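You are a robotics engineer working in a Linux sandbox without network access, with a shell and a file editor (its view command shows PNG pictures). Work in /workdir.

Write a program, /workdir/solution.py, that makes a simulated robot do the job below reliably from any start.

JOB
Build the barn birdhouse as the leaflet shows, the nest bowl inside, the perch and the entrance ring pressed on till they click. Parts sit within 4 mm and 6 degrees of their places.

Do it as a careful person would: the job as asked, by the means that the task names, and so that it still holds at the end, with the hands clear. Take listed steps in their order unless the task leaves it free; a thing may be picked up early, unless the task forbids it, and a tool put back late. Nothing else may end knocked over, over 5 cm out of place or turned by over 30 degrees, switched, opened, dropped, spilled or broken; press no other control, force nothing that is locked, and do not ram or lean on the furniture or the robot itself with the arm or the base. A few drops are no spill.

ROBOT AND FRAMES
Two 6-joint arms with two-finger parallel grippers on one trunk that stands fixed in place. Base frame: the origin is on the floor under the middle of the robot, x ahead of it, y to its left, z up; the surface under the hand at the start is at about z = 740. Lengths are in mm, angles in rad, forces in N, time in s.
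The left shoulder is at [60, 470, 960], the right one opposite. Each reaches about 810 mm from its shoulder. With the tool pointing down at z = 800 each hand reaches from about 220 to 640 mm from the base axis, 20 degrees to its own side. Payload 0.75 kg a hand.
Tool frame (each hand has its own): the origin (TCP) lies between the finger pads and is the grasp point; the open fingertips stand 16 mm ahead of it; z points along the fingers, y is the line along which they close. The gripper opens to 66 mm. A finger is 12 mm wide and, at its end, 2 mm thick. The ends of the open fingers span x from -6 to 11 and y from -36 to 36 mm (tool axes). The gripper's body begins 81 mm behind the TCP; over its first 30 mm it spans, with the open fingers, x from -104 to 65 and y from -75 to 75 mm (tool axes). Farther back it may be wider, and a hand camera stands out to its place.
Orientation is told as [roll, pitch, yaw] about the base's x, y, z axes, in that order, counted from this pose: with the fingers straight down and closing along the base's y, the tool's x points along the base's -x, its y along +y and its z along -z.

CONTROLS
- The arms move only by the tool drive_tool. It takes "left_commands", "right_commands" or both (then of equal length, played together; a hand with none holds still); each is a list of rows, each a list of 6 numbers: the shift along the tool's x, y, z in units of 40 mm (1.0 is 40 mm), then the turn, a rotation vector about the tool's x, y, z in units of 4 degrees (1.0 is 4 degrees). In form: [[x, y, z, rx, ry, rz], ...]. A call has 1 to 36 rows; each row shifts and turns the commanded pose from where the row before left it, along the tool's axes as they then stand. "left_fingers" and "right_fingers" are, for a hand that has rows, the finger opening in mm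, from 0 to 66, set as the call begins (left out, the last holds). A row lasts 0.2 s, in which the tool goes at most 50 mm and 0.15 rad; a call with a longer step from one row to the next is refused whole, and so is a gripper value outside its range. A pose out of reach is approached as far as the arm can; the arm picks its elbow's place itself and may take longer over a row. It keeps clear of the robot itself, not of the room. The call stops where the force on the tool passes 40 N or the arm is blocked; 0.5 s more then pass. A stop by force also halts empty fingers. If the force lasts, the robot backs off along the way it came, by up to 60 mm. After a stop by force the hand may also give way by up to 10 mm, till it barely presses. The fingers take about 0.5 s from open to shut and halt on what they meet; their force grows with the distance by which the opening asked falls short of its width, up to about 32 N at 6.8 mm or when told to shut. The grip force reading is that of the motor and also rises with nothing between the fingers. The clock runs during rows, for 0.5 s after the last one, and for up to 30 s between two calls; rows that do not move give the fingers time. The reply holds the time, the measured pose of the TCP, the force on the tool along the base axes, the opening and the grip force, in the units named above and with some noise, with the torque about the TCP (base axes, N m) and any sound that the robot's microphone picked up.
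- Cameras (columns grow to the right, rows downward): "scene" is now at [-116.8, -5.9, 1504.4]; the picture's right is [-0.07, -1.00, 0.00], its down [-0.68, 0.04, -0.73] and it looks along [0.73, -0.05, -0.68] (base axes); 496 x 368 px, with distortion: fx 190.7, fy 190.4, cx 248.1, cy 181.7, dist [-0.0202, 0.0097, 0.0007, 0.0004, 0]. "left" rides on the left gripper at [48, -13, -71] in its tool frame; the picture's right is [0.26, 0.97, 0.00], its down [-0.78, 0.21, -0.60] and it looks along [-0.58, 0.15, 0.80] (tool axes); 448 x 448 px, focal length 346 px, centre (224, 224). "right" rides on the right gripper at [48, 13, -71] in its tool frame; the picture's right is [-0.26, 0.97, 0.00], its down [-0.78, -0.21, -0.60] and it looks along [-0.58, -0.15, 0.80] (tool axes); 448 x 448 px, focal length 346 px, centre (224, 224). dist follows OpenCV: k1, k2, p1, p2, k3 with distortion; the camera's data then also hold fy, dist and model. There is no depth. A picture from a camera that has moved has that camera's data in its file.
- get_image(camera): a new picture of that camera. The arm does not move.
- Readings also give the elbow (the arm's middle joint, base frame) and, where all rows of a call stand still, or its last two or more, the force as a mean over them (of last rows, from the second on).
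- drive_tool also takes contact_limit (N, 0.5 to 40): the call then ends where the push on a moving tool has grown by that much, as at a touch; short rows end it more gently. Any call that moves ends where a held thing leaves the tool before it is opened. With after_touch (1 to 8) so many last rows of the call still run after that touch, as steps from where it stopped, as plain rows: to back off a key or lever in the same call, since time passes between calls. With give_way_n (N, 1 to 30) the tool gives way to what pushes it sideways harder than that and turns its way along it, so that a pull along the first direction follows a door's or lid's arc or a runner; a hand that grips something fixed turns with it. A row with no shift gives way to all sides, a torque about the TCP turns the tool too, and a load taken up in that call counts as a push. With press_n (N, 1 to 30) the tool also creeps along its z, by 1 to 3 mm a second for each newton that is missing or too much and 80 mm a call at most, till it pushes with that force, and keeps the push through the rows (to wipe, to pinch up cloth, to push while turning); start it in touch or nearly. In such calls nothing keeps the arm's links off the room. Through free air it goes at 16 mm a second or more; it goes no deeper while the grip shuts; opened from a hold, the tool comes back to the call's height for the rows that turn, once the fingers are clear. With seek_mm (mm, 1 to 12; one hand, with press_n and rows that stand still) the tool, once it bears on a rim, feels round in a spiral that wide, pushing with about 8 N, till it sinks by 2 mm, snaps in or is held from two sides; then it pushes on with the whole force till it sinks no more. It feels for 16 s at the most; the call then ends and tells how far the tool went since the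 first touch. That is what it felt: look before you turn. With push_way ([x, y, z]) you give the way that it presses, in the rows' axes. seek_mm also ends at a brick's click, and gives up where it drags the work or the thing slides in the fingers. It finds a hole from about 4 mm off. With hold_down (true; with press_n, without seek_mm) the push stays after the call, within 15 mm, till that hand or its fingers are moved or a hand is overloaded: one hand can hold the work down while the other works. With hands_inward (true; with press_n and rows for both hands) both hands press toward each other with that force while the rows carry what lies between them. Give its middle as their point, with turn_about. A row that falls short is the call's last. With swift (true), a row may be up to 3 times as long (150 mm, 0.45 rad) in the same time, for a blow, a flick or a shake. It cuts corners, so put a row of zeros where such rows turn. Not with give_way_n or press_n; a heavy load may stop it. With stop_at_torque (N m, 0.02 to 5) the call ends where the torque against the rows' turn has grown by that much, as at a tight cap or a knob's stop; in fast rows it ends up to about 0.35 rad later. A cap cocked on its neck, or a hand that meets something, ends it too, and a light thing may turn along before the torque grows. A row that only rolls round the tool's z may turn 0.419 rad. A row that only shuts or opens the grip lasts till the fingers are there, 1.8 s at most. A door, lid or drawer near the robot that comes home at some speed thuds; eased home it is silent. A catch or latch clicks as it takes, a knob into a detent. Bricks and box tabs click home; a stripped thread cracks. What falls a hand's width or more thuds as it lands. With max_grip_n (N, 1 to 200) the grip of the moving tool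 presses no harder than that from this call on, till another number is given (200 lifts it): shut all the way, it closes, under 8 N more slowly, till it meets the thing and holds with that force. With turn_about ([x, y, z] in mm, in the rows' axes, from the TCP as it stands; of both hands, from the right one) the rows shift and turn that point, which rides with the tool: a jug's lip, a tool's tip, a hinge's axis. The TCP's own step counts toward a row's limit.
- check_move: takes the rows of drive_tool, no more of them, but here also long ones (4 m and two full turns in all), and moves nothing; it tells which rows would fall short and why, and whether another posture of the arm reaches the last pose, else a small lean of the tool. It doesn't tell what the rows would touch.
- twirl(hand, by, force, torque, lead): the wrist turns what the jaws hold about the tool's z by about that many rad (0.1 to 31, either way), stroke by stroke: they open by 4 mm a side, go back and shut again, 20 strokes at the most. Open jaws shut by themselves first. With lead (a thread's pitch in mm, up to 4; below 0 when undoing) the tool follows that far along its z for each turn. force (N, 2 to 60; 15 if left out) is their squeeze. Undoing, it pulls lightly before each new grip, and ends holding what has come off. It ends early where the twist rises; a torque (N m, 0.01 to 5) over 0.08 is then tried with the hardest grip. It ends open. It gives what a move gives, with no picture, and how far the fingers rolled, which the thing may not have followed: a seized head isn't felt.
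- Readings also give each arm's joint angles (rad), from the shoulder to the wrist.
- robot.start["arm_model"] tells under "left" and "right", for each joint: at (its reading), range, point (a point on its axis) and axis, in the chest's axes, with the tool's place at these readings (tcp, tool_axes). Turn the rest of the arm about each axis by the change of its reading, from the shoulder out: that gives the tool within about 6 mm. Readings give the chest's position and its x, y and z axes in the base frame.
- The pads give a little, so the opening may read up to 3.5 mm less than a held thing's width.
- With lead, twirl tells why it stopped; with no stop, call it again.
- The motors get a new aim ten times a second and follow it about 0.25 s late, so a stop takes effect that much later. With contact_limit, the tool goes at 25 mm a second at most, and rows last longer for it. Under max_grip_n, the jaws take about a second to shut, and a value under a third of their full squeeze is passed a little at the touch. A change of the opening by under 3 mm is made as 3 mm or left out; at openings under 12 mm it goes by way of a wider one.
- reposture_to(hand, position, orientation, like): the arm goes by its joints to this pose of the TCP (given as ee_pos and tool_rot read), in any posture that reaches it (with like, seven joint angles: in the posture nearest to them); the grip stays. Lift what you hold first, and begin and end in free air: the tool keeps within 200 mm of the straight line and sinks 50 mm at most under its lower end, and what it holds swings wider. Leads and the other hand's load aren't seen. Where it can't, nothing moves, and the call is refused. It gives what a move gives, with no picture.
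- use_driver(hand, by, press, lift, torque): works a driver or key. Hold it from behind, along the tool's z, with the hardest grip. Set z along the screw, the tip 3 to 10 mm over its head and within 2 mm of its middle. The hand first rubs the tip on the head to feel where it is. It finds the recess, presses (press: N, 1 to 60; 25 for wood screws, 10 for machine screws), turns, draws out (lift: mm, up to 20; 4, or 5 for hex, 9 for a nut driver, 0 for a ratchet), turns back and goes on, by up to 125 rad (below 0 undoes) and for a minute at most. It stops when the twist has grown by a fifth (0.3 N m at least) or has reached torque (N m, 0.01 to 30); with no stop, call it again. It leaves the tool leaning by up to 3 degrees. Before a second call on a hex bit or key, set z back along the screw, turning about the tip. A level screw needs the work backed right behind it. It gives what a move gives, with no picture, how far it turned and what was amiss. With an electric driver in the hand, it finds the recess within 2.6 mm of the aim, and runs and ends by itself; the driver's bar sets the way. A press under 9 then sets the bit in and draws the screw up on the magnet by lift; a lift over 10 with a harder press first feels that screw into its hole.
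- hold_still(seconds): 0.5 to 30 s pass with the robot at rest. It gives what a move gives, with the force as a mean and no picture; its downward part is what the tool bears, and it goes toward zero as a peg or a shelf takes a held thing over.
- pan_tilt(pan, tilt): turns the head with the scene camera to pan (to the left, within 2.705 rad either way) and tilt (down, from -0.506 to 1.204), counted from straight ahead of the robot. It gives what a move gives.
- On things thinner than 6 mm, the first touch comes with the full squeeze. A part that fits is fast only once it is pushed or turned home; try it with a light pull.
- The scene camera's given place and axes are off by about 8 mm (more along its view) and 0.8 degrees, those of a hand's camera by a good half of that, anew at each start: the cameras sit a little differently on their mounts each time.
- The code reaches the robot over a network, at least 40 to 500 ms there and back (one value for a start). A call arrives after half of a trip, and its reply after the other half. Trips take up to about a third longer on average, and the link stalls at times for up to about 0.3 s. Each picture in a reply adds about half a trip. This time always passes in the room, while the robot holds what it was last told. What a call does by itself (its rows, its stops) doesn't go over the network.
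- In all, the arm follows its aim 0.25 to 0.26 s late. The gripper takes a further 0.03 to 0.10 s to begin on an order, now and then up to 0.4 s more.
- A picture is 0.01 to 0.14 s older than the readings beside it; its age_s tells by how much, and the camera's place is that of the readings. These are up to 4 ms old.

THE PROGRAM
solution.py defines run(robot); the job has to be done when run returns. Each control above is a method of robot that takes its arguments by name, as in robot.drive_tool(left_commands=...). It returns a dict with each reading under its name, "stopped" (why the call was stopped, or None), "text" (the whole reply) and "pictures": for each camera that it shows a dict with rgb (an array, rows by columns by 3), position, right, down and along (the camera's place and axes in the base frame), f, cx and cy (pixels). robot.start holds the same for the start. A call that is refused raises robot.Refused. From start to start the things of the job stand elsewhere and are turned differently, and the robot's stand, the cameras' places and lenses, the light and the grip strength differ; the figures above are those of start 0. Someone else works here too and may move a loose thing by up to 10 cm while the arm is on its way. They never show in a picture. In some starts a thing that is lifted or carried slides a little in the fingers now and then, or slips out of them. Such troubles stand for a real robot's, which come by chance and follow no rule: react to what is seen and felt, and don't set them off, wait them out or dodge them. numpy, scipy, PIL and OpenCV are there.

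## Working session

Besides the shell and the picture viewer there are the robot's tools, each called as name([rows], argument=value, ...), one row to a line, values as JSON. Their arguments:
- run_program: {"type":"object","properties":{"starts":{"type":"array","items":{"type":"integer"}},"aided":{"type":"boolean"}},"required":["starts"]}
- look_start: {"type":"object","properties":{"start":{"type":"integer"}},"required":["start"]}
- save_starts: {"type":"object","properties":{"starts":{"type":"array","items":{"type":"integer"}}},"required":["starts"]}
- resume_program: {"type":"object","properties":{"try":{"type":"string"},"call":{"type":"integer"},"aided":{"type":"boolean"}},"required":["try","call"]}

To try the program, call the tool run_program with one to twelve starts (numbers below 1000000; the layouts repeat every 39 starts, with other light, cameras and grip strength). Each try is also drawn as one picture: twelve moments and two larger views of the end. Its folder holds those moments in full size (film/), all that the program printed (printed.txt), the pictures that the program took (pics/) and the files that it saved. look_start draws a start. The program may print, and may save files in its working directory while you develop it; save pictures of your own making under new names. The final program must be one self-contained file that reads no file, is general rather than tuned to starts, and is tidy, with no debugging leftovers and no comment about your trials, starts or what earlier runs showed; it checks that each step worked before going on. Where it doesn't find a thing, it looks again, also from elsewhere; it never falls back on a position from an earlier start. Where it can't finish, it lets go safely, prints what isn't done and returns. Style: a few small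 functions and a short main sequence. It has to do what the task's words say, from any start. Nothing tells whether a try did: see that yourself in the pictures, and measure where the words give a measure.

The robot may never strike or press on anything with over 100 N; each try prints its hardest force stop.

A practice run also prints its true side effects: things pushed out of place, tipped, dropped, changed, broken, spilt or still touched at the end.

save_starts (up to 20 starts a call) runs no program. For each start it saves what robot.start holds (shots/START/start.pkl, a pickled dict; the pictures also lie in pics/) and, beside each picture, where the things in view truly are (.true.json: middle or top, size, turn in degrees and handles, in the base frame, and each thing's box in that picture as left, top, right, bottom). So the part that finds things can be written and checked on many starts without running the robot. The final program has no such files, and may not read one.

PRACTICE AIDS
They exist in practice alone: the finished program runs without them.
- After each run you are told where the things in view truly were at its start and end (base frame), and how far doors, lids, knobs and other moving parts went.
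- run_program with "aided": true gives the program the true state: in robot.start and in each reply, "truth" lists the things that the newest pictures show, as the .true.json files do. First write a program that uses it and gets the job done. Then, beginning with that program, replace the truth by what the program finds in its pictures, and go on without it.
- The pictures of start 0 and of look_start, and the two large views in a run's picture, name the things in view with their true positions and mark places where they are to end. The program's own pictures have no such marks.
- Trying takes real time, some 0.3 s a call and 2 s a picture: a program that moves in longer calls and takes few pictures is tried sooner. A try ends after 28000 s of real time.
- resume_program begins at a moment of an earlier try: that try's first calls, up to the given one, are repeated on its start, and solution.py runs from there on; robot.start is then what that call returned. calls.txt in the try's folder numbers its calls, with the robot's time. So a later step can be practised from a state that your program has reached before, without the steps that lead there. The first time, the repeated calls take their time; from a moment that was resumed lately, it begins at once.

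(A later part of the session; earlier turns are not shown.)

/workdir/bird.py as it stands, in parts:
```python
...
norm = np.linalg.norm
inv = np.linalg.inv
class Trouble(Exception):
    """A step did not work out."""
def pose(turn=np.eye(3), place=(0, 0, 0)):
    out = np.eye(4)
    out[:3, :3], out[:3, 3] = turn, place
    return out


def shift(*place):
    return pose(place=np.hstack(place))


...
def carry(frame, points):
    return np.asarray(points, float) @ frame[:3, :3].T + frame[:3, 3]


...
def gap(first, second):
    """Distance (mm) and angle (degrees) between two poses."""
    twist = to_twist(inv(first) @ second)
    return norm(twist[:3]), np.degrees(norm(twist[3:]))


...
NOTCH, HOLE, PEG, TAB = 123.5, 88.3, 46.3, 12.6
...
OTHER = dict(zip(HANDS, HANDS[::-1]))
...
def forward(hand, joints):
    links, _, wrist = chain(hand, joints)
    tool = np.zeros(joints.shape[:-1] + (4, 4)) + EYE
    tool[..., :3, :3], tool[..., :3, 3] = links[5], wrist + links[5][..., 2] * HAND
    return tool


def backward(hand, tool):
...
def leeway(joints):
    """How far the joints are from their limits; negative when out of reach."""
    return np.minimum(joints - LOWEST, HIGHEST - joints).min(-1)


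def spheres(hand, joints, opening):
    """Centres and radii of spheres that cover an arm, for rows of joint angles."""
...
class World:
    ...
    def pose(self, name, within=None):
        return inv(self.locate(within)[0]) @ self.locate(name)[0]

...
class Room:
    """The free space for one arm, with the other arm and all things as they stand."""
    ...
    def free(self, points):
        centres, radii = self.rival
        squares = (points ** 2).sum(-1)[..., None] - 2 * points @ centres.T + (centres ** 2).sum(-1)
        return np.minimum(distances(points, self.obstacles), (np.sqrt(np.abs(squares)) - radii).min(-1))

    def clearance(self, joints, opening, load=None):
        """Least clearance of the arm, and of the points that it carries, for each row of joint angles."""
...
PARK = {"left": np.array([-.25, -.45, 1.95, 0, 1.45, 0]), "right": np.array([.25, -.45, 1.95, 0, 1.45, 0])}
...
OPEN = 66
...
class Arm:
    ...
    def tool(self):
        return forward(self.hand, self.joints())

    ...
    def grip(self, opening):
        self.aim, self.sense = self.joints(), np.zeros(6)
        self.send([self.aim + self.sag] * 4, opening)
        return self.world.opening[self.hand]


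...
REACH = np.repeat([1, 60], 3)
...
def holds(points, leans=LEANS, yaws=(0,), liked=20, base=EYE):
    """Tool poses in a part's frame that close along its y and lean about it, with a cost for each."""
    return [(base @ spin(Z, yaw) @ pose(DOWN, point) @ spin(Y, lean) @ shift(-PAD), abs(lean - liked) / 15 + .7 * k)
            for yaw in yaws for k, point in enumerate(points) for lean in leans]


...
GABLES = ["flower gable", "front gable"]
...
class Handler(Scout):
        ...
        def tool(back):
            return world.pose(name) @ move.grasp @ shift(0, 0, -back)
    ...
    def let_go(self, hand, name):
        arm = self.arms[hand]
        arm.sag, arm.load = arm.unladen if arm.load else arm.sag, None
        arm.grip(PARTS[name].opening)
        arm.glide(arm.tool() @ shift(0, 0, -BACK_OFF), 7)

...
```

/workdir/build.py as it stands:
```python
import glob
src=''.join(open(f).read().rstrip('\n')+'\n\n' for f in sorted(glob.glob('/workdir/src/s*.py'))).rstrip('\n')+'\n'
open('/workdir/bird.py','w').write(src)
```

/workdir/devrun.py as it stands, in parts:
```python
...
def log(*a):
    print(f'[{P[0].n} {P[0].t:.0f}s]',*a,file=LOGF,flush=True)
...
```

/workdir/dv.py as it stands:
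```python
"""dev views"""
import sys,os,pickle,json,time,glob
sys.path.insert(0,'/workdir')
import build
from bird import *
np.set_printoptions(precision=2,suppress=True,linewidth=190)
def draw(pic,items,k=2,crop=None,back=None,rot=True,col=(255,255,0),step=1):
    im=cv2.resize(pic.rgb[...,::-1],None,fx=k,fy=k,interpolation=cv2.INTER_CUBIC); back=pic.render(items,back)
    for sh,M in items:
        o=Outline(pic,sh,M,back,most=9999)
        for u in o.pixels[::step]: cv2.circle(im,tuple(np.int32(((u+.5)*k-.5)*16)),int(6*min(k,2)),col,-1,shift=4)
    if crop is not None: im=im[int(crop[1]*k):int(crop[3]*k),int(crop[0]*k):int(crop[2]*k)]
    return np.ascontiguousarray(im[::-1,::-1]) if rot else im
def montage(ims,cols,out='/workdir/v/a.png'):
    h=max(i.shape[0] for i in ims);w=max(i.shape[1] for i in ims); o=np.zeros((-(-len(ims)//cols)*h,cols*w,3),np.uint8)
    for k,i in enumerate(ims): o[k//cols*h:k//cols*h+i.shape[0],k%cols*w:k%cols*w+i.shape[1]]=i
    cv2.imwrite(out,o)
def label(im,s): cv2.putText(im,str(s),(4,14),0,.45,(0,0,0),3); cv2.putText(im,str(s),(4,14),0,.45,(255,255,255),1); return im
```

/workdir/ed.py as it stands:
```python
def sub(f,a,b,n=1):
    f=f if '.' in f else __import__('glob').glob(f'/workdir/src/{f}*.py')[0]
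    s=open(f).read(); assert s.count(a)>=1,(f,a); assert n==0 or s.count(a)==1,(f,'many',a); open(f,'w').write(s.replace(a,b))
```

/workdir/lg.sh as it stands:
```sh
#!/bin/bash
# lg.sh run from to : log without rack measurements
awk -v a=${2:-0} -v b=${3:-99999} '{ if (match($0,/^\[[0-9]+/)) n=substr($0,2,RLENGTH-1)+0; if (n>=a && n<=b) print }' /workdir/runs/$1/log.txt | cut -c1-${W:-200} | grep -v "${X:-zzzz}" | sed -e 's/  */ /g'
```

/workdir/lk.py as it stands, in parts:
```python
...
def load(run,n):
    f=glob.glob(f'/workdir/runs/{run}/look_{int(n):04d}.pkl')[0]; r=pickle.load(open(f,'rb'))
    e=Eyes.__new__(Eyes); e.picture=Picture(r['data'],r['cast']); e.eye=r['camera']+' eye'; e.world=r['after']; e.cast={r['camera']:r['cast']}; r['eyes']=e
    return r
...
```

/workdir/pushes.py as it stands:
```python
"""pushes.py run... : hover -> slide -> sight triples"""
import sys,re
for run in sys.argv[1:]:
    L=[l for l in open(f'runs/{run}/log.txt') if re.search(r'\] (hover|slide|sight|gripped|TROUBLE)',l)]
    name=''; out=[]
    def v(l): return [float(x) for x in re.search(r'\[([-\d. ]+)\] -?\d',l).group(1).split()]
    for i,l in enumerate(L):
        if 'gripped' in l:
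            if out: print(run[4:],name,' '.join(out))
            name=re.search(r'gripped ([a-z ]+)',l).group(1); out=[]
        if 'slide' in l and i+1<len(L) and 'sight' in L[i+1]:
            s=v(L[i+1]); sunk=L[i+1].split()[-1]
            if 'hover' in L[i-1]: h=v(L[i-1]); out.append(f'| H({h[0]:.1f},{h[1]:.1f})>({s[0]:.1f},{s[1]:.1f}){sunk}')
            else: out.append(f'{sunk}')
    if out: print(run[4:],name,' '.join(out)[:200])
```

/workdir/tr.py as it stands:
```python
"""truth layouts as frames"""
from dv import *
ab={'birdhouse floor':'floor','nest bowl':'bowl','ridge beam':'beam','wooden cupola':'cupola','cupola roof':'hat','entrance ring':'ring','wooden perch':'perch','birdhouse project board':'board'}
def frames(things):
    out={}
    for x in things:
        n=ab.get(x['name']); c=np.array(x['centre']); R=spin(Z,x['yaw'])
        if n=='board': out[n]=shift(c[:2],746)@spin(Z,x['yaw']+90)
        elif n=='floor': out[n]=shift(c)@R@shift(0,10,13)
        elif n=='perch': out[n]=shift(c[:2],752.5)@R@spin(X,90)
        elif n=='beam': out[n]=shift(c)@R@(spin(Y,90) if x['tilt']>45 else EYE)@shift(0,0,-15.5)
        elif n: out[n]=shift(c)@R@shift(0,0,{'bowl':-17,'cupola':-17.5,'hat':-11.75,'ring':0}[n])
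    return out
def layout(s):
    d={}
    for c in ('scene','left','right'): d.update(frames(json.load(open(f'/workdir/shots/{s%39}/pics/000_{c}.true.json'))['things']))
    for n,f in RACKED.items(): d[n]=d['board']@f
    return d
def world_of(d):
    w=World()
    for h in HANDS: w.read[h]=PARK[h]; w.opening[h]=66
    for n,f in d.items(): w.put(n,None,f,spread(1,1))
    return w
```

```bash
cd /workdir; python pushes.py 027_start0 027_start1; X='\] \+[lrs] \|settle' ./lg.sh 027_start0 0 400 | cut -c1-150 | grep -v "sight\|hover\|slide" | head -70
```

```text
start0 bowl  | H(-0.0,-0.4)>(0.4,0.1)2.3 12.7
start0 far wall  | H(-0.3,-0.5)>(0.6,1.1)4.1 12.6
start0 near wall  | H(-0.5,-0.2)>(0.6,-0.3)0.4 3.4 11.9
start0 flower gable  | H(-0.1,0.5)>(0.6,0.4)5.9 13.1
start0 front gable  | H(0.0,0.5)>(1.0,-0.2)0.4 -1.3 | H(-0.3,-0.4)>(-0.2,0.3)2.8 12.3
start0 perch  | H(-0.1,-0.3)>(0.2,-0.3)0.2 5.8
start1 bowl  | H(-0.1,-0.2)>(-0.1,0.8)2.2 12.0 12.3 12.7
start1 far wall  | H(0.5,0.0)>(0.3,0.8)4.5 12.6
start1 near wall  | H(0.1,0.1)>(0.0,1.0)2.5 12.4
start1 flower gable  | H(-0.2,-0.4)>(0.2,0.5)0.7 6.6 12.5
start1 front gable  | H(-0.3,0.1)>(1.0,0.3)0.7 -0.3 | H(-0.1,0.1)>(0.9,0.1)1.1 -0.6 -0.3 | H(-0.4,0.5)>(0.2,0.0)3.4 11.8
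[39 147s] == checkpoint survey
[39 147s] plan floor right 10.5 z [ 0. 0.5 -0.87]
[39 147s] relay hat left 11.892066081319525 [315.8 153.49 746.75]
[46 164s] gripped hat 25.3 [ 0.23 -0.25 0.95 0.03 0.32 0.08]
[48 166s] in hand hat 25.3 [-0.99 0.09 -0.37 -0.01 1.9 -0.03]
[53 175s] set down [-0.76 0.62 -0.62 0.03 0.02 0.13]
[56 179s] plan floor right 10.5 z [ 0. 0.5 -0.87]
[65 202s] entered [ 0.48 -2.21 -1.36 0.11 0.06 0.2 ]
[66 204s] gripped floor 26.8 [ 2.31 -1.74 -0.63 0.14 0.06 0.34]
[68 207s] in hand floor 26.8 [-2.3 -2.67 0.74 0.43 0.44 -0.82]
[74 229s] set down [-0.48 0.09 0.27 0.09 0.2 0.55]
[77 233s] == checkpoint floor
[77 233s] plan bowl right 10.4 z [-0.32 -0.12 -0.94]
[84 248s] gripped bowl 50.4 [-0.49 0.68 -0.47 -0.06 -0.03 -0.02]
[86 250s] in hand bowl 50.4 [0.1 0.04 0.77 0.09 0.21 0.16]
[102 279s] off bowl 1.7 0.0
[102 279s] == checkpoint bowl
[102 279s] plan far wall left 10.7 z [ 0.64 -0. -0.77]
[110 297s] gripped far wall 6.8 [ 0.47 -0.44 0.11 -0.14 0.32 0.12]
[112 300s] in hand far wall 6.8 [-1.03 0.28 1.73 0.54 -0.4 0.07]
[138 342s] off far wall 0.9 0.2
[138 342s] == checkpoint far wall
[138 342s] plan near wall left 10.7 z [ 0.64 -0. -0.77]
[146 359s] gripped near wall 6.8 [-0.38 -0.39 0.07 -0.01 -0.1 0.21]
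[148 362s] in hand near wall 6.8 [-0.3 0.39 1.12 0.37 -0.04 0.32]
[173 404s] off near wall 1.0 0.1
[173 404s] == checkpoint near wall
[173 404s] plan flower gable left 9.8 z [ 0.64 -0. -0.77]
[181 424s] gripped flower gable 7.3 [-0.58 0.58 1.03 -0.17 0.17 -0.3 ]
[183 427s] in hand flower gable 7.3 [ 0.19 0.53 -0.9 0.57 0.82 -0.06]
[208 473s] off flower gable 0.7 0.5
[208 473s] == checkpoint flower gable
[208 473s] plan front gable left 8.8 z [ 0.64 -0. -0.77]
[217 502s] gripped front gable 7.3 [-0.48 0.63 0.01 -0.25 -0.04 0.1 ]
[219 505s] in hand front gable 7.3 [0.17 0.3 0.79 0.7 0.76 0.14]
[255 575s] off front gable 0.5 0.3
[255 575s] == checkpoint front gable
[258 593s] orient perch -0.7980709174839071 3.797322 4.226757
[258 593s] plan perch right 4.4 z [ 0.79 0. -0.62]
[267 611s] gripped perch 11.4 [ 1.15 -0.15 1.27 -0.01 0.31 0.17]
[269 613s] in hand perch 11.4 [-0.6 -0.07 -1.36 0.56 -0.37 -0.2 ]
[284 642s] off perch 2.6 3.8
[293 667s] clinch right [ 0.77 0. -0.64] 0.0 23.0 [-3.1 -2.27 2.89 0.03 -0.22 0.02]
[295 674s] TROUBLE the perch did not click
[295 674s] off perch 2.6 3.8
[301 687s] clinch right [ 0.77 0. -0.64] 0.0 24.1 [-0.11 -0.26 0.15 -0.63 0.45 0.26]
[303 694s] TROUBLE the perch did not click
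[303 694s] off perch 2.6 3.8
[308 705s] clinch right [ 0.77 0. -0.64] 0.0 25.6 [-0.27 -0.87 -0.41 -0.47 0.69 0.3 ]
[310 711s] TROUBLE the perch did not click
[310 711s] off perch 2.6 3.8
[316 726s] clinch right [ 0.77 0. -0.64] 0.0 24.4 [-0.6 -0.15 -0.02 -0.5 0.17 0.32]
[318 732s] TROUBLE the perch did not click
[318 732s] Traceback (most recent call last):
 File "/workdir/devrun.py", line 79, in whole
 b.mount(name); checkpoint(b,name)
 ~~~~~~~^^^^^^
 File "/workdir/bird.py", line 1856, in mount
 if self.advance(name):
 ~~~~~~~~~~~~^^^^^^
 File "/workdir/bird.py", line 1830, in advance
 raise Trouble(f"the {name} did not click")
bird.Trouble: the perch did not click
```

```bash
cd /workdir; n=$(grep "checkpoint front gable" runs/027_start1/log.txt | sed 's/^\[\([0-9]*\).*/\1/'); ./lg.sh 027_start1 $n 400 | cut -c1-150 | head -50
```

```text
[250 575s] l floor: ok q0.53 f0.50 n235 s1.0 d0.1/0.0
[250 575s] l far wall: NO q0.21 f0.42 n273 s2.7 d0.3/0.8
[250 575s] l near wall: ok q0.54 f0.59 n90 s0.9 d0.1/0.1
[250 575s] l front gable: ok q0.48 f0.53 n244 s0.6 d0.1/0.1
[250 575s] sight [ -0.31 0.13 -12.56 -0.14 0.02 -0.08] 12.5
[250 575s] off front gable 0.4 0.2
[250 575s] == checkpoint front gable
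[253 589s] r perch: ok q0.63 f0.74 n75 s4.0 d0.9/0.8
[253 589s] orient perch -0.7914534102581569 3.2236786 4.047641
[253 589s] plan perch right -0.1 z [ 0.67 0. -0.74]
[253 589s] relay perch right 6.097936564750521 [ 462.04 -474.5 754.46]
[256 607s] r perch: ok q0.55 f0.84 n46 s1.6 d1.1/0.7
[258 609s] r perch: ok q0.44 f0.76 n48 s1.7 d0.7/0.1
[260 613s] settle 1 [ 2.02 0.24 0.69 -0.02 -0.36 -0.39] -1.5
[261 614s] settle 1 [ 0.19 1.07 -0.39 -0.22 0.03 0.12] -1.3
[262 616s] gripped perch 11.6 [ 0.27 -1.17 0.4 -0.22 -0.03 -0.12]
[264 618s] r perch: ok q0.64 f0.47 n51 s0.7 d1.1/0.7
[264 618s] in hand perch 11.6 [-0.06 0.41 -1.01 0.21 0.57 -0.37]
[267 632s] r perch: ok q0.62 f0.39 n51 s0.2 d0.1/0.1
[269 636s] settle 1 [ 1.32 0.56 0.27 0.26 -0.49 0.11] -1.8
[270 638s] set down [ 0.26 0.69 2.23 -0.01 -0.6 0.12]
[273 642s] r perch: ok q0.50 f0.85 n48 s2.1 d1.5/0.6
[273 642s] plan perch right 5.7 z [ 0.87 0. -0.5 ]
[275 650s] r perch: ok q0.67 f0.75 n48 s1.2 d0.3/0.7
[277 652s] r perch: ok q0.69 f0.84 n55 s0.9 d0.3/0.4
[279 656s] settle 1 [-1. 2.38 6.9 -0.23 1.3 0.35] -19.4
[279 656s] gripped perch 0 [-0.77 -2.4 -6.99 -0.23 -1.3 -0.35]
[281 660s] TROUBLE the fingers missed the perch
[281 660s] plan perch right 5.5 z [ 0.87 0. -0.5 ]
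[283 661s] r perch: ok q0.70 f0.78 n47 s1.0 d0.1/0.6
[285 664s] r perch: ok q0.70 f0.85 n46 s0.6 d0.2/0.2
[287 667s] settle 1 [-1.09 1.09 7.1 -0.53 1.59 0.18] -22.6
[287 667s] gripped perch 0 [-0.81 -1.17 -7.21 -0.53 -1.59 -0.18]
[289 671s] TROUBLE the fingers missed the perch
[289 671s] plan perch right 5.9 z [ 0.87 0. -0.5 ]
[291 673s] r perch: ok q0.69 f0.81 n47 s0.5 d0.2/0.2
[293 675s] r perch: ok q0.67 f0.86 n65 s0.7 d0.4/0.1
[295 679s] settle 1 [ 0.27 -1.89 9.01 -0.84 1.82 0.7 ] -28.6
[295 679s] gripped perch 0 [ 0.59 1.78 -9.13 -0.84 -1.82 -0.7 ]
[297 683s] TROUBLE the fingers missed the perch
[297 683s] plan perch right 6.1 z [ 0.87 0. -0.5 ]
[299 684s] r perch: ok q0.71 f0.77 n48 s0.4 d0.1/0.1
[301 686s] r perch: ok q0.65 f0.83 n65 s0.5 d0.2/0.2
[303 690s] settle 1 [-0.78 1.48 7.1 -0.6 1.47 0.43] -22.7
[303 690s] gripped perch 0 [-0.52 -1.55 -7.19 -0.6 -1.47 -0.43]
[305 694s] TROUBLE the fingers missed the perch
[305 694s] Traceback (most recent call last):
 File "/workdir/devrun.py", line 79, in whole
 b.mount(name); checkpoint(b,name)
 ~~~~~~~^^^^^^
```

```bash
cd /workdir; X='wall\|flower' ./lg.sh 027_start0 269 293 | cut -c1-150; ls runs/027_start0/look_02[7-9]* | sed 's/.*look_//' | tr '\n' ' '; python lk.py 027_start0 276 279 281 284 287 027_start1 277 c=3
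```

```text
[269 613s] r perch: ok q0.60 f0.76 n42 s0.7 d1.5/0.7
[269 613s] in hand perch 11.4 [-0.6 -0.07 -1.36 0.56 -0.37 -0.2 ]
[271 619s] r floor: ok q0.65 f0.71 n251 s1.9 d0.6/0.1
[271 619s] r front gable: ok q0.44 f0.62 n80 s1.1 d0.4/0.2
[271 619s] r perch: ok q0.48 f0.80 n41 s0.2 d0.1/0.3
[271 619s] sight [ 4.63 1.82 27.94 -0.29 -0.17 0.54] -28.0
[273 624s] settle 1 [ 1.55 0.05 1.34 -0.73 -1.18 1.21] -12.4
[274 626s] settle 1 [ 1.41 -0.13 0.86 -0.85 -1.25 1.3 ] -12.5
[274 626s] hover [ 1.41 -0.13 6.86 -0.85 -1.25 1.3 ] -6.9
[275 626s] r floor: ok q0.64 f0.67 n108 s1.1 d0.4/0.1
[275 626s] r front gable: ok q0.44 f0.77 n162 s0.6 d0.3/0.0
[275 626s] r perch: ok q0.46 f0.78 n42 s0.2 d0.1/0.1
[275 626s] sight [ 1.11 -0.25 6.85 -1.03 -1.27 1.49] -7.0
[277 630s] settle 1 [-0.06 -0.28 0.05 -0.34 -0.28 0.3 ] -3.1
[277 630s] hover [-0.06 -0.28 1.85 -0.34 -0.28 0.3 ] -1.9
[278 632s] slide [ 0.64 -0.42 -2.14 -0.54 -0.95 1.15] 2.1
[279 632s] r floor: ok q0.58 f0.65 n105 s0.6 d0.3/0.1
[279 632s] r front gable: ok q0.48 f0.82 n165 s2.1 d0.6/1.6
[279 632s] r perch: ok q0.51 f0.76 n42 s0.5 d0.2/0.7
[279 632s] sight [ 0.19 -0.33 -0.36 1.79 -0.92 1.34] 0.2
[280 638s] slide [ 1.04 -0.41 -4.52 0.66 -0.11 0.47] 4.5
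[281 638s] r floor: ok q0.58 f0.62 n98 s0.5 d0.2/0.1
[281 638s] r front gable: ok q0.53 f0.80 n202 s1.8 d0.5/1.0
[281 638s] r perch: ok q0.53 f0.79 n43 s1.2 d0.4/2.3
[281 638s] sight [ 0.35 0.82 -5.85 1.66 -0.37 1.12] 5.8
[284 642s] r floor: ok q0.67 f0.66 n240 s0.7 d0.1/0.0
[284 642s] r front gable: ok q0.48 f0.76 n172 s0.9 d0.2/0.4
[284 642s] r perch: ok q0.44 f0.75 n48 s2.5 d1.6/3.1
[284 642s] sight [ 0.07 0.81 -5.68 3.87 -0.1 0.39] 5.5
[284 642s] off perch 2.6 3.8
[286 651s] r floor: NO q0.80 f0.54 n15 s0.1 d0.1/0.0
[286 651s] r front gable: ok q0.45 f0.57 n234 s0.6 d0.4/0.2
[288 658s] settle 1 [ 3.29 -1.31 1.73 -0.48 -0.3 0.49] -1.5
[289 660s] settle 1 [ 0.6 -1.94 1.48 -0.33 -0.18 -0.06] -1.6
[290 662s] settle 1 [-0.33 -1.81 0.04 -0.4 -0.23 -0.1 ] -0.9
[291 664s] settle 1 [-1.02 -1.06 0.21 -0.19 0.05 0.01] -0.7
[292 666s] settle 1 [-0.12 1.09 -0.94 -0.02 -0.18 0.16] -1.5
[293 667s] clinch right [ 0.77 0. -0.64] 0.0 23.0 [-3.1 -2.27 2.89 0.03 -0.22 0.02]
0271.pkl 0275.pkl 0279.pkl 0281.pkl 0284.pkl 0286.pkl 0297.pkl Traceback (most recent call last):
  File "/workdir/lk.py", line 26, in <module>
    plain=a.endswith('!'); a=a.rstrip('!'); n,_,c=a.partition('@'); r=load(run,n)
                                                                      ~~~~^^^^^^^
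  File "/workdir/lk.py", line 4, in load
    f=glob.glob(f'/workdir/runs/{run}/look_{int(n):04d}.pkl')[0]; r=pickle.load(open(f,'rb'))
      ~~~~~~~~~~~~~~~~~~~~~~~~~~~~~~~~~~~~~~~~~~~~~~~~~~~~~~~^^^
IndexError: list index out of range
```

```bash
cd /workdir; python lk.py 027_start0 281 284 284@perch 286 297 027_start1 277 c=3
```

```text
(no output)
```

View /workdir/v/a.png

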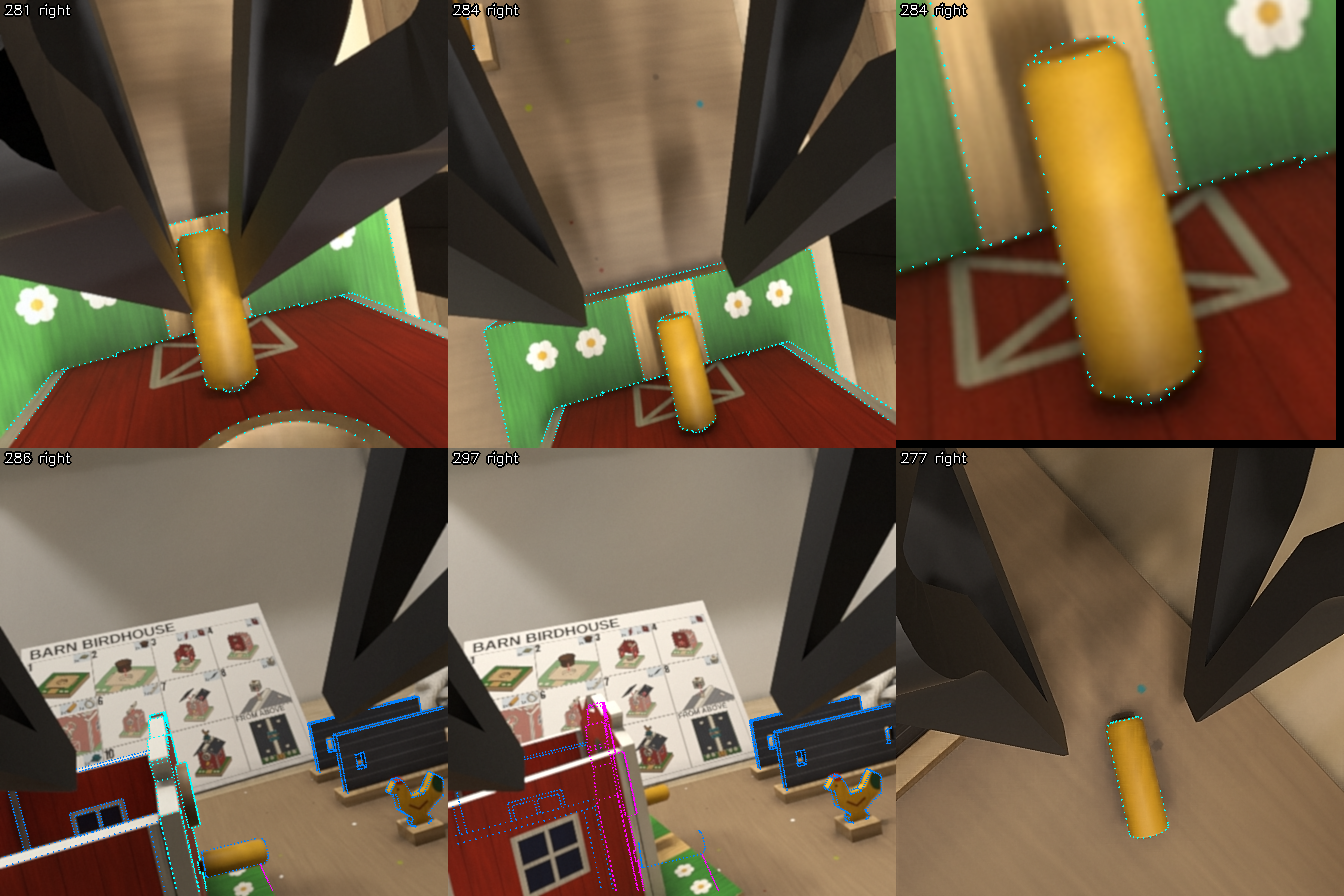

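```bash
cd /workdir; awk '$1>=283 && $1<=300' runs/027_start0/moves.txt | cut -c1-150; ./lg.sh 027_start0 286 300 | grep -v settle | cut -c1-120; ls runs/027_start0/film; awk '$1>=274 && $1<=281' runs/027_start1/moves.txt | cut -c1-160
```

```text
283 642.2 drive_tool right 8 [ 362.7 -107.6  859.1] F [ 5.  6. -5.] w 37.4 q [0.689, 0.555, 1.742, 0.905, 0.589, 1.551]
285 650.6 drive_tool right 32 [241.  -54.3 922.8] F [ 0. -5.  1.] w 66.0 q [1.504, 0.555, 1.619, -1.019, 1.118, 2.039]
287 656.6 drive_tool right 22 [341.7 -50.5 826.5] F [-8. -8.  3.] w 65.8 q [1.265, 0.81, 1.562, -1.231, 0.858, 2.135]
288 658.4 drive_tool right 5 [342.7 -52.8 825.2] F [-6. -2.  0.] w 65.8 q [1.26, 0.81, 1.563, -1.217, 0.857, 2.12]
289 660.2 drive_tool right 5 [344.6 -52.1 827.1] F [-6. -0.  1.] w 65.8 q [1.257, 0.81, 1.555, -1.213, 0.861, 2.12]
290 662.0 drive_tool right 5 [346.3 -52.2 826.9] F [-4.  0. -0.] w 65.8 q [1.253, 0.81, 1.554, -1.215, 0.857, 2.119]
291 663.8 drive_tool right 5 [346.6 -52.9 827.5] F [-3.  4.  0.] w 65.8 q [1.254, 0.81, 1.554, -1.218, 0.863, 2.12]
292 665.6 drive_tool right 5 [347.  -55.  826.1] F [-2.  4.  0.] w 66.0 q [1.251, 0.81, 1.56, -1.217, 0.86, 2.118]
293 667.2 drive_tool right 4 [350.4 -56.1 827.1] F [ 0.  0. -1.] w 0.0 q [1.245, 0.809, 1.56, -1.228, 0.86, 2.124]
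294 668.8 drive_tool right 4 [351.8 -55.6 828.2] F [-2.  4.  0.] w 66.0 q [1.243, 0.809, 1.559, -1.235, 0.859, 2.126]
295 673.6 drive_tool right 20 [241.6 -58.2 916. ] F [ 0.  1. -5.] w 66.0 q [1.502, 0.567, 1.625, -1.015, 1.123, 2.038]
296 675.4 drive_tool right 2 [239.7 -57.1 917.8] F [ 1.  0. -5.] w 66.0 q [1.506, 0.564, 1.62, -1.008, 1.126, 2.032]
298 682.0 drive_tool right 22 [348.3 -54.8 829.9] F [-2. -6.  2.] w 66.0 q [1.251, 0.805, 1.558, -1.222, 0.867, 2.131]
299 683.8 drive_tool right 5 [347.3 -55.1 826.4] F [ 1.  5. -1.] w 66.0 q [1.248, 0.805, 1.565, -1.221, 0.85, 2.127]
300 685.6 drive_tool right 5 [346.5 -53.9 826.9] F [ 1.  5. -2.] w 66.0 q [1.25, 0.804, 1.566, -1.223, 0.847, 2.124]
[286 651s] r floor: NO q0.80 f0.54 n15 s0.1 d0.1/0.0
[286 651s] r front gable: ok q0.45 f0.57 n234 s0.6 d0.4/0.2
[293 667s] clinch right [ 0.77 0. -0.64] 0.0 23.0 [-3.1 -2.27 2.89 0.03 -0.22 0.02]
[295 674s] TROUBLE the perch did not click
[295 674s] off perch 2.6 3.8
[297 675s] r floor: NO q0.10 f0.45 n23 s1.0 d3.1/0.9 x1
[297 675s] r front gable: NO q0.14 f0.14 n239 s0.7 d1.8/0.9
00_0s.png
01_25s.png
02_62s.png
03_100s.png
04_147s.png
05_185s.png
06_240s.png
07_305s.png
08_376s.png
09_494s.png
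10_619s.png
11_737s.png
274 649.9 drive_tool right 32 [ 492.  -494.3  800.6] F [-12.   1.   2.] w 37.4 q [-0.13, 1.053, 1.005, 0.16, 1.611, 0.355]
276 652.1 drive_tool right 5 [ 483.6 -487.5  780.6] F [ 9. -1. -1.] w 37.4 q [-0.123, 1.054, 1.078, 0.174, 1.528, 0.347]
278 654.3 drive_tool right 5 [ 477.  -484.9  769.6] F [11. -6. 14.] w 36.9 q [-0.125, 1.048, 1.132, 0.188, 1.472, 0.327]
279 656.1 drive_tool right 5 [ 474.7 -485.9  768.6] F [10. -5. 13.] w 37.0 q [-0.124, 1.039, 1.151, 0.179, 1.455, 0.329]
280 657.6 drive_tool right 4 [ 474.8 -485.8  768.5] F [ 8. -3.  8.] w 37.2 q [-0.124, 1.039, 1.151, 0.18, 1.455, 0.328]
281 660.0 drive_tool right 8 [ 489.5 -495.   799.3] F [-6.  2. -3.] w 37.4 q [-0.134, 1.042, 1.031, 0.164, 1.591, 0.35]
```

View /workdir/runs/027_start0/film.png

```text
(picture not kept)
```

```bash
cd /workdir; grep -h "clinch" runs/0[12]*/log.txt | cut -c1-140 | head -20; cat > t9.py <<'E'
from lk import *
r=load('027_start0',284); w=r['after']; name='perch'
point,short,opening=PINCHES[name]
for hand in ['right']:
  for k,(grasp,cost) in enumerate(holds([(0,0,0)],range(-50,51,10),(0,180),0,shift(point))):
    grasp=grasp@shift(0,0,-short)
    j=backward(hand,[w.pose('floor')@grasp@shift(0,0,-b) for b in (0,25,50)])
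    room=Room(w,hand,[name],PARK[OTHER[hand]]); c,rad=spheres(hand,j,opening); d=room.free(c)-rad
    i=np.unravel_index(d.argmin(),d.shape)
    print(hand,k,grasp[:3,2].round(2),round(leeway(j).min(),2),round(d.min(),1),i,carry(inv(forward(hand,j[i[0]])),c[i]).round(0),'fingers',d[:,:64].min().round(1))
E
python t9.py
```

```text
[342 610s] clinch right 43.0 snap 33.3
[345 614s] == checkpoint clinched perch
[386 687s] clinch left 7.3  32.9
[389 690s] == checkpoint clinched ring
[382 672s] clinch left [ 0.  0. -1.] 7.2  33.2
[389 681s] == checkpoint clinched ring
[380 669s] clinch left [ 0.5  -0.   -0.87] 7.2 snap 33.2
[387 677s] == checkpoint clinched ring
[317 684s] clinch right [-0.26  0.   -0.97] 42.9 snap 32.1 [ 1.62  0.85 -4.86  0.15  0.48 -0.16]
[354 758s] clinch left [ 0.26  0.   -0.97] 19.1 snap 32.4 [-0.37  1.17 -0.36  0.09 -0.26  0.18]
[275 633s] clinch right [-0.26  0.   -0.97] 42.9 snap 33.4 [ 0.79  0.26 -3.43  0.19  0.32  0.01]
[310 703s] clinch left [ 0.26  0.   -0.97] 19.1 snap 33.3 [-0.98  0.36  0.84 -0.15 -0.22  0.58]
[293 667s] clinch right [ 0.77  0.   -0.64] 0.0  23.0 [-3.1  -2.27  2.89  0.03 -0.22  0.02]
[301 687s] clinch right [ 0.77  0.   -0.64] 0.0  24.1 [-0.11 -0.26  0.15 -0.63  0.45  0.26]
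[308 705s] clinch right [ 0.77  0.   -0.64] 0.0  25.6 [-0.27 -0.87 -0.41 -0.47  0.69  0.3 ]
[316 726s] clinch right [ 0.77  0.   -0.64] 0.0  24.4 [-0.6  -0.15 -0.02 -0.5   0.17  0.32]
right 0 [ 0.77  0.   -0.64] 0.56 -4.6 (np.int64(0), np.int64(67)) [-12.  12. -88.] fingers -3.3
right 1 [ 0.64  0.   -0.77] 0.57 -10.8 (np.int64(0), np.int64(67)) [-12.  12. -88.] fingers -4.0
right 2 [ 0.5   0.   -0.87] 0.56 -13.2 (np.int64(0), np.int64(67)) [-12.  12. -88.] fingers 0.2
right 3 [ 0.34  0.   -0.94] 0.59 -15.5 (np.int64(0), np.int64(73)) [ 10.  12. -88.] fingers 10.1
right 4 [ 0.17  0.   -0.98] 0.55 -10.5 (np.int64(0), np.int64(73)) [ 10.  12. -88.] fingers 10.1
right 5 [ 0.  0. -1.] 0.49 -10.2 (np.int64(0), np.int64(83)) [ 52.  14. -78.] fingers 10.1
right 6 [-0.17  0.   -0.98] 0.39 -12.3 (np.int64(0), np.int64(67)) [-12.  12. -88.] fingers 10.1
right 7 [-0.34  0.   -0.94] 0.14 -11.9 (np.int64(0), np.int64(73)) [ 10.  12. -88.] fingers 1.0
right 8 [-0.5   0.   -0.87] -0.31 -15.2 (np.int64(0), np.int64(73)) [ 10.  12. -88.] fingers -1.5
right 9 [-0.64  0.   -0.77] -0.47 -9.2 (np.int64(0), np.int64(73)) [ 10.  12. -88.] fingers -3.7
right 10 [-0.77  0.   -0.64] -0.47 -13.0 (np.int64(0), np.int64(74)) [ 10.  37. -88.] fingers -3.9
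right 11 [-0.77  0.   -0.64] -0.47 -10.0 (np.int64(0), np.int64(65)) [-12. -37. -88.] fingers -3.6
right 12 [-0.64  0.   -0.77] -0.47 -10.9 (np.int64(0), np.int64(66)) [-12. -12. -88.] fingers -3.3
right 13 [-0.5   0.   -0.87] -0.18 -13.4 (np.int64(0), np.int64(66)) [-12. -12. -88.] fingers 0.6
right 14 [-0.34  0.   -0.94] 0.19 -15.7 (np.int64(0), np.int64(72)) [ 10. -12. -88.] fingers 10.2
right 15 [-0.17  0.   -0.98] 0.42 -10.7 (np.int64(0), np.int64(72)) [ 10. -12. -88.] fingers 10.1
right 16 [ 0.  0. -1.] 0.5 -9.7 (np.int64(0), np.int64(82)) [ 52. -14. -78.] fingers 10.1
right 17 [ 0.17 -0.   -0.98] 0.56 -12.0 (np.int64(0), np.int64(66)) [-12. -12. -88.] fingers 10.0
right 18 [ 0.34 -0.   -0.94] 0.59 -12.3 (np.int64(0), np.int64(66)) [-12. -12. -88.] fingers 0.5
right 19 [ 0.5  -0.   -0.87] 0.56 -15.5 (np.int64(0), np.int64(72)) [ 10. -12. -88.] fingers -1.1
right 20 [ 0.64 -0.   -0.77] 0.56 -9.6 (np.int64(0), np.int64(72)) [ 10. -12. -88.] fingers -2.2
right 21 [ 0.77 -0.   -0.64] 0.55 -16.6 (np.int64(1), np.int64(76)) [-103.  -14. -112.] fingers -3.6
```

```bash
cd /workdir; grep -l "clinch right \[-0.26" runs/*/log.txt; ./lg.sh 020_start0 306 319 | grep -v "] [lr] " | cut -c1-120; awk '$1>=308 && $1<=318' runs/020_start0/moves.txt | cut -c1-110;  ./lg.sh 020_start33 264 277 | grep -v "] [lr] "| cut -c1-120; awk '$1>=266 && $1<=276' runs/020_start33/moves.txt | cut -c1-110; awk '$1>=336 && $1<=343' runs/015_start2/moves.txt | cut -c1-150
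```

```text
runs/020_start0/log.txt
runs/020_start33/log.txt
[306 655s] sight [ 0.02 1.5 -6.99 0.86 0.07 0.45] 7.0
[309 660s] sight [ 0.3 1.07 -6.25 3.56 -1.27 0.22] 6.1
[309 660s] off perch 2.0 3.6
[313 679s] settle [-4.05 -0.6 -4.38] 0.8
[314 680s] settle [-3.1 -1.33 -3.88] 0.81
[315 681s] settle [-3.21 -0.52 -3.98] 0.73
[316 683s] settle [-3.11 -0.3 -3.98] 0.65
[317 684s] !! drive_tool None snap time: 684.2 | left_ee_pos: [249.7, 423.3, 1061.8] | left_tool_rot: [-0.003, -0.186, -
[317 684s] clinch right [-0.26 0. -0.97] 42.9 snap 32.1 [ 1.62 0.85 -4.86 0.15 0.48 -0.16]
[319 689s] off perch 2.0 3.6
[319 689s] == checkpoint perch
[319 689s] plan ring right 10.2 z [ 0. 0. -1.]
308 660.0 drive_tool right 8 [ 366.  -112.8  864.3] F [ 6.  6. -4.] w 37.4 q [0.677, 0.539, 1.743, 0.879, 0.59
310 669.2 drive_tool right 36 [ 450.8  -38.8 1105.4] F [-9. -7. -6.] w 66.0 q [0.667, 0.588, 0.883, 0.579, 1.0
311 674.6 drive_tool right 23 [384.4 -54.6 921.3] F [-10. -11.  -3.] w 66.0 q [0.839, 0.993, 0.617, 0.183, 1.6
313 679.0 drive_tool right 15 [358.7 -53.6 833.5] F [1. 1. 4.] w 66.0 q [0.872, 0.993, 0.916, 0.2, 1.381, -2.3
314 680.2 drive_tool right 2 [357.8 -52.9 833. ] F [4. 3. 7.] w 66.0 q [0.872, 0.994, 0.917, 0.206, 1.38, -2.3
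315 681.4 drive_tool right 2 [357.9 -53.7 833.1] F [ 9.  8. 14.] w 66.0 q [0.872, 0.992, 0.92, 0.203, 1.379, -
316 682.6 drive_tool right 2 [357.8 -53.9 833.1] F [ 0. -2. 12.] w 66.0 q [0.873, 0.992, 0.92, 0.202, 1.381, -
317 684.2 drive_tool right 4 [357.6 -55.  833.4] F [ -9. -10.  -0.] w 42.9 q [0.873, 0.991, 0.921, 0.199, 1.38
318 685.8 drive_tool right 4 [357.8 -55.1 833.5] F [-5. -4.  1.] w 66.0 q [0.872, 0.991, 0.92, 0.199, 1.385, -
[264 603s] sight [-0.08 -0.1 -5.71 -2.99 0.32 0.12] 5.6
[267 608s] sight [ 0.12 -0.75 -6.19 -1.22 -0.65 0.02] 6.1
[267 608s] off perch 2.8 1.4
[271 628s] settle [-3.3 -0.07 -3.43] 0.67
[272 629s] settle [-3.31 -0.91 -3.22] 0.83
[273 630s] settle [-2.01 -0.9 -3.06] 0.58
[274 632s] settle [-2.14 -0.8 -3.08] 0.61
[275 633s] !! drive_tool None snap time: 633.1 | left_ee_pos: [252.5, 423.4, 1064.1] | left_tool_rot: [0.017, -0.218, -0
[275 633s] clinch right [-0.26 0. -0.97] 42.9 snap 33.4 [ 0.79 0.26 -3.43 0.19 0.32 0.01]
[277 638s] off perch 2.9 1.4
[277 638s] == checkpoint perch
[277 638s] plan ring right 10.2 z [ 0. 0. -1.]
266 607.9 drive_tool right 8 [ 360.9 -101.9  868.7] F [ 5.  6. -4.] w 37.4 q [0.703, 0.553, 1.688, 0.794, 0.65
268 617.6 drive_tool right 36 [ 443.3  -34.5 1113.8] F [-8. -7. -5.] w 65.6 q [0.67, 0.586, 0.869, 0.614, 1.11
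269 623.4 drive_tool right 25 [383.3 -55.9 927.3] F [ -9. -10.  -2.] w 65.6 q [0.817, 0.989, 0.613, 0.243, 1.7
271 627.9 drive_tool right 15 [358.8 -54.4 839.1] F [1. 1. 4.] w 65.6 q [0.852, 0.991, 0.909, 0.251, 1.403, -2
272 629.1 drive_tool right 2 [358.8 -53.6 838.9] F [ 0. -1.  6.] w 65.6 q [0.852, 0.991, 0.911, 0.252, 1.399, 
273 630.3 drive_tool right 2 [357.6 -53.6 838.8] F [3. 2. 9.] w 65.6 q [0.852, 0.991, 0.913, 0.259, 1.401, -2.
274 631.5 drive_tool right 2 [357.7 -53.7 838.8] F [ 3.  2. 13.] w 65.6 q [0.852, 0.99, 0.913, 0.257, 1.4, -2.
275 633.1 drive_tool right 4 [357.3 -54.7 838.8] F [-1. -4.  6.] w 42.9 q [0.852, 0.99, 0.914, 0.255, 1.403, -
276 634.8 drive_tool right 4 [357.  -54.6 838.8] F [-2. -3.  2.] w 66.0 q [0.853, 0.99, 0.913, 0.254, 1.405, -
337 604.8 drive_tool right 4 [402.6 -52.4 837.9] F [-3. -2.  6.] w 65.5 q [0.972, 0.837, 1.212, -0.311, 0.885, 1.239]
339 606.3 drive_tool right 2 [403.  -51.1 837.8] F [-2.  1.  8.] w 65.5 q [0.972, 0.837, 1.212, -0.312, 0.878, 1.241]
340 607.2 drive_tool right 2 [403.  -50.7 837.8] F [-2.  2. 14.] w 65.5 q [0.971, 0.836, 1.215, -0.31, 0.873, 1.24]
341 608.2 drive_tool right 2 [403.  -50.7 837.8] F [ 0.  4. 14.] w 65.5 q [0.971, 0.836, 1.215, -0.31, 0.873, 1.24]
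342 609.6 drive_tool right 4 [404.  -52.1 838.1] F [-3. -2.  8.] w 43.0 q [0.969, 0.837, 1.213, -0.312, 0.879, 1.234]
```

```bash
cd /workdir; python - <<'E'
from ed import sub
sub('s8','''# For the parts that click: the middle of the squeeze, how far the fingers stay back from it, and their opening.
PINCHES = {"perch": ((0, -73, PEG), 2, OPEN), "ring": ((0, -61, HOLE), 21, 42)}
''','''# For the parts that click: the middle of the squeeze, how far the fingers stay back from it, their opening and leans.
PINCHES = {"perch": ((0, -73, PEG), 7, OPEN, [15]), "ring": ((0, -61, HOLE), 21, 42, range(-50, 51, 5))}
''')
sub('s8','''    (point, short, opening), options = PINCHES[name], []
    for hand, (grasp, cost) in itertools.product(hands, holds([(0, 0, 0)], range(-50, 51, 5), (0, 180), 0, shift(point))):
        grasp = grasp @ shift(0, 0, -short)
        joints = backward(hand, [world.pose("floor") @ grasp @ shift(0, 0, -back) for back in (0, 25, 50)])
        clear = Room(world, hand, [name], PARK[OTHER[hand]] if len(hands) > 1 else None).clearance(joints, opening).min()
        options.append((min(leeway(joints).min() * 30, clear * 2, 8) - cost, len(options), hand, grasp))
    return max(options)[2:]
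''','''    (point, short, opening, leans), options = PINCHES[name], []
    for hand, (grasp, cost) in itertools.product(hands, holds([(0, 0, 0)], leans, (0, 180), 0, shift(point))):
        grasp = grasp @ shift(0, 0, -short)
        joints = backward(hand, [world.pose("floor") @ grasp @ shift(0, 0, -back) for back in (0, 25, 50)])
        room = Room(world, hand, [name] + GABLES[1:] * (name == "perch"), PARK[OTHER[hand]] if len(hands) > 1 else None)
        value = min(leeway(joints).min() * 30, room.clearance(joints, opening).min() * 2, 8)
        options += [(value - cost, len(options), hand, grasp)] * int(value > -1)
    if not options:
        raise Trouble(f"there is no room to press the {name} on")
    log('pinching', max(options)[:3])
    return max(options)[2:]
''')
sub('s5','''    def clearance(self, joints, opening, load=None):
        """Least clearance of the arm, and of the points that it carries, for each row of joint angles."""''','''    def clearance(self, joints, opening, load=None, nimble=1):
        """Least clearance of the arm and of the points that it carries, for each row of joint angles.

        That of the fingers, which need less, counts nimble times."""''')
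sub('s5','return (self.free(centres) - radii).min(1)','return ((self.free(centres) - radii) * np.where(radii > 0, 1, nimble)).min(1)')
sub('s8','''            clear = Room(world, hand, [name], PARK[OTHER[hand]]).clearance(joints[value > 0].reshape(-1, 6), part.opening)
            value[value > 0] = np.minimum(value[value > 0], clear.reshape(-1, 3).min(1) * 3)
''','''            room = Room(world, hand, [name], PARK[OTHER[hand]])
            clear = room.clearance(joints[value > 0].reshape(-1, 6), part.opening, nimble=3)
            value[value > 0] = np.minimum(value[value > 0], clear.reshape(-1, 3).min(1))
        for blocked in world.blocked:
            value[norm((tools - blocked)[..., :3, :] * REACH[:1:-1], axis=(2, 3)) < 22] = -1
''')
sub('s5','self.parent, self.base, self.read, self.opening = {}, {}, {}, {}','self.parent, self.base, self.read, self.opening, self.blocked = {}, {}, {}, {}, []')
sub('sa','''        width = arm.grip(0) if (inv(tool(0)) @ arm.tool())[2, 3] > -3.5 else 0
''','''        if (inv(tool(0)) @ arm.tool())[2, 3] < -3.5 or gap(tool(0), arm.tool())[0] > 6:
            world.blocked.append(tool(0))
            self.let_go(hand, name)
            raise Trouble(f"the way to the {name} is blocked")
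        width = arm.grip(0)
''')
E
python build.py; cat plan39.py; sed -i 's/    for k in (.parent.,.base.,.read.,.opening.): setattr(w,k,dict(getattr(world,k)))/&\n    w.blocked=list(getattr(world,"blocked",[]))/' devrun.py;  sed -i 's/^    if not hasattr(b,.places.)/    if not hasattr(b.world,"blocked"): b.world.blocked=[]\n&/' devrun.py; time python plan39.py 2>&1 | cut -c1-220
```

```text
from tr import *
def desc(m):
    G=m.grasp; return f"{m.ease:.0f}{m.hand[0]}"
def st(F): return f"({F[0,3]:.0f},{F[1,3]:.0f},{np.degrees(np.arctan2(F[1,0],F[0,0])):.0f})"
for s in map(int,sys.argv[1:]):
  t0=time.time(); d=layout(s); w=world_of(d); b=d['board']; site=shift(b[0,3]-98,12,772); o=[]
  try:
    for n in SMALL:
        if n not in d: continue
        fut=foreseen(w,n,site); near=distances(carry(d[n],HULLS[n]),(inv(np.array([site@shift(0,-10,0)])),np.array([[80,90,100.]])),False).min()
        if near<12 or near<60 and mounting(fut,n,site).ease<2:
            m,F=relay(w,n,site); w.put(n,None,F,0); o.append(f"[{n} {near:.0f} {desc(m)} {st(F)}]")
    for n in PARTS:
        if n not in d: w.put(n,None,site@PARTS[n].place,0); continue
        for k in range(4):
            m=mounting(w,n,site)
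            if m.ease>1: break
            if n in RACKED: break
            m,F=relay(w,n,site); w.put(n,None,F,0); o.append(f"[{n} {desc(m)} {st(F)}]")
        if m.ease<5: o.append(f"{n[:5]} {desc(m)}"+('!!!' if m.ease<=1 else ''))
        w.put(n,None,site@PARTS[n].place,0)
  except Trouble as e: o.append('!!!'+str(e))
  print(s,' '.join(o),f'{time.time()-t0:.0f}s',flush=True)
real	0m0.538s
user	0m0.684s
sys	0m0.048s
```

```bash
cd /workdir; sed -i 's/REACH\[:1:-1\]/[60, 60, 60, 1]/' src/s8_plan.py; python build.py; (python plan39.py $(seq 0 19) > /tmp/p1.txt & python plan39.py $(seq 20 38) > /tmp/p2.txt; wait); cat /tmp/p1.txt /tmp/p2.txt | cut -c1-200
```

```text
0 [hat -11 12l (310,130,180)] first 3r secon 4r 3s
1 [perch 7r (459,-451,-149)] beam 4l first 3r secon 4r 6s
2 front 2l first 3r secon 4r 2s
3 [beam -4 12l (420,155,60)] bowl 4r front 2l first 3r secon 4r 1s
4 flowe -17r!!! front -17l!!! !!!the beam is out of reach 3s
5 [bowl 3 11r (402,-151,51)] [hat -30 10r (482,-124,91)] [floor 3l (419,25,-89)] [perch 6r (525,-324,31)] first 3r secon 2r 11s
6 [hat -38 11r (302,-127,0)] first 3r secon 4r 2s
7 [hat -37 10l (420,130,-90)] bowl 3r front 2l [perch 7r (580,-395,-60)] first 3r secon 4r 7s
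8 [hat -19 11l (382,148,120)] front 0l!!! perch 4r first 3r secon 3r 3s
9 [beam -38 10l (440,155,60)] [hat -20 11l (360,130,0)] front -8l!!! first 3r secon 1r 3s
10 front 2l first 3r secon 4r 1s
11 bowl 4r flowe 4l first 3r secon 4r 1s
12 [bowl -65 11r (417,-146,-170)] [hat -33 12r (377,-196,-30)] [floor 8r (417,4,90)] front 4l first 3r secon 4r 5s
13 [beam -48 11l (390,155,60)] [hat -13 12l (310,130,180)] [perch 10r (450,-420,-0)] first 3r secon 4r 6s
14 [floor 5r (420,55,-90)] flowe 4l [beam 3l (380,255,180)] [beam 6l (380,255,180)] first 3r secon 4r 23s
15 [beam -39 11l (420,130,90)] front -4l!!! [perch 7r (580,-445,-60)] first 3r secon 2r 5s
16 !!!the bowl is out of reach 1s
17 [hat -49 11l (310,130,-90)] first 3r secon 4r 4s
18 [beam -8 11l (388,145,60)] [perch 3r (428,-430,-0)] first 3r secon 4r 12s
19 [beam -27 11l (430,205,0)] [perch 11r (490,-445,-120)] first 3r secon 4r 4s
20 flowe 4l first 3r secon 4r 2s
21 [beam 3 11l (420,155,120)] [bowl -52 10r (420,-145,20)] [hat -26 11l (360,205,180)] front -8l!!! [perch 11r (520,-495,-120)] [beam 8l (600,155,180)] [beam 3l (420,255,-90)] first 3r secon 1r 18s
22 [beam -42 11l (420,155,60)] front -4l!!! first 3r secon 2r 3s
23 [floor 6l (420,5,-90)] flowe 4l first 3r secon 4r 6s
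24 [bowl -21 11r (370,-145,50)] first 3r secon 4r 4s
25 front 2l first 3r secon 4r 1s
26 perch 2r first 3r secon 4r 3s
27 [ring -28 11r (380,-220,150)] front 2l first 3r secon 4r 3s
28 [hat -48 12l (332,150,119)] [perch 12r (342,-425,-151)] first 3r secon 4r 10s
29 [beam -38 10l (440,155,60)] front -8l!!! first 3r secon 1r 2s
30 [beam -38 11l (390,155,60)] first 3r secon 4r 3s
31 [hat -67 10l (460,130,90)] front 2l first 3r secon 4r 3s
32 [beam -12 12l (480,148,-119)] flowe -17r!!! front -17l!!! first 3r secon -17l!!! vane 4r 3s
33 [bowl -7 12r (350,-145,-120)] first 3r secon 4r 4s
34 [beam -34 10l (370,155,-120)] [perch 11r (430,-470,-150)] first 3r secon 4r 8s
35 front 2l first 3r secon 4r 2s
36 [beam -30 10r (560,-150,-90)] [hat -37 10r (360,-125,-90)] flowe -5l!!! front -17l!!! perch 5r first 3r secon -10r!!! vane 4r 3s
37 [beam -11 11l (390,155,60)] [hat -45 11l (310,130,-90)] first 3r secon 4r 3s
38 [hat -14 11l (380,130,90)] front -4l!!! first 3r secon 2r 3s
```

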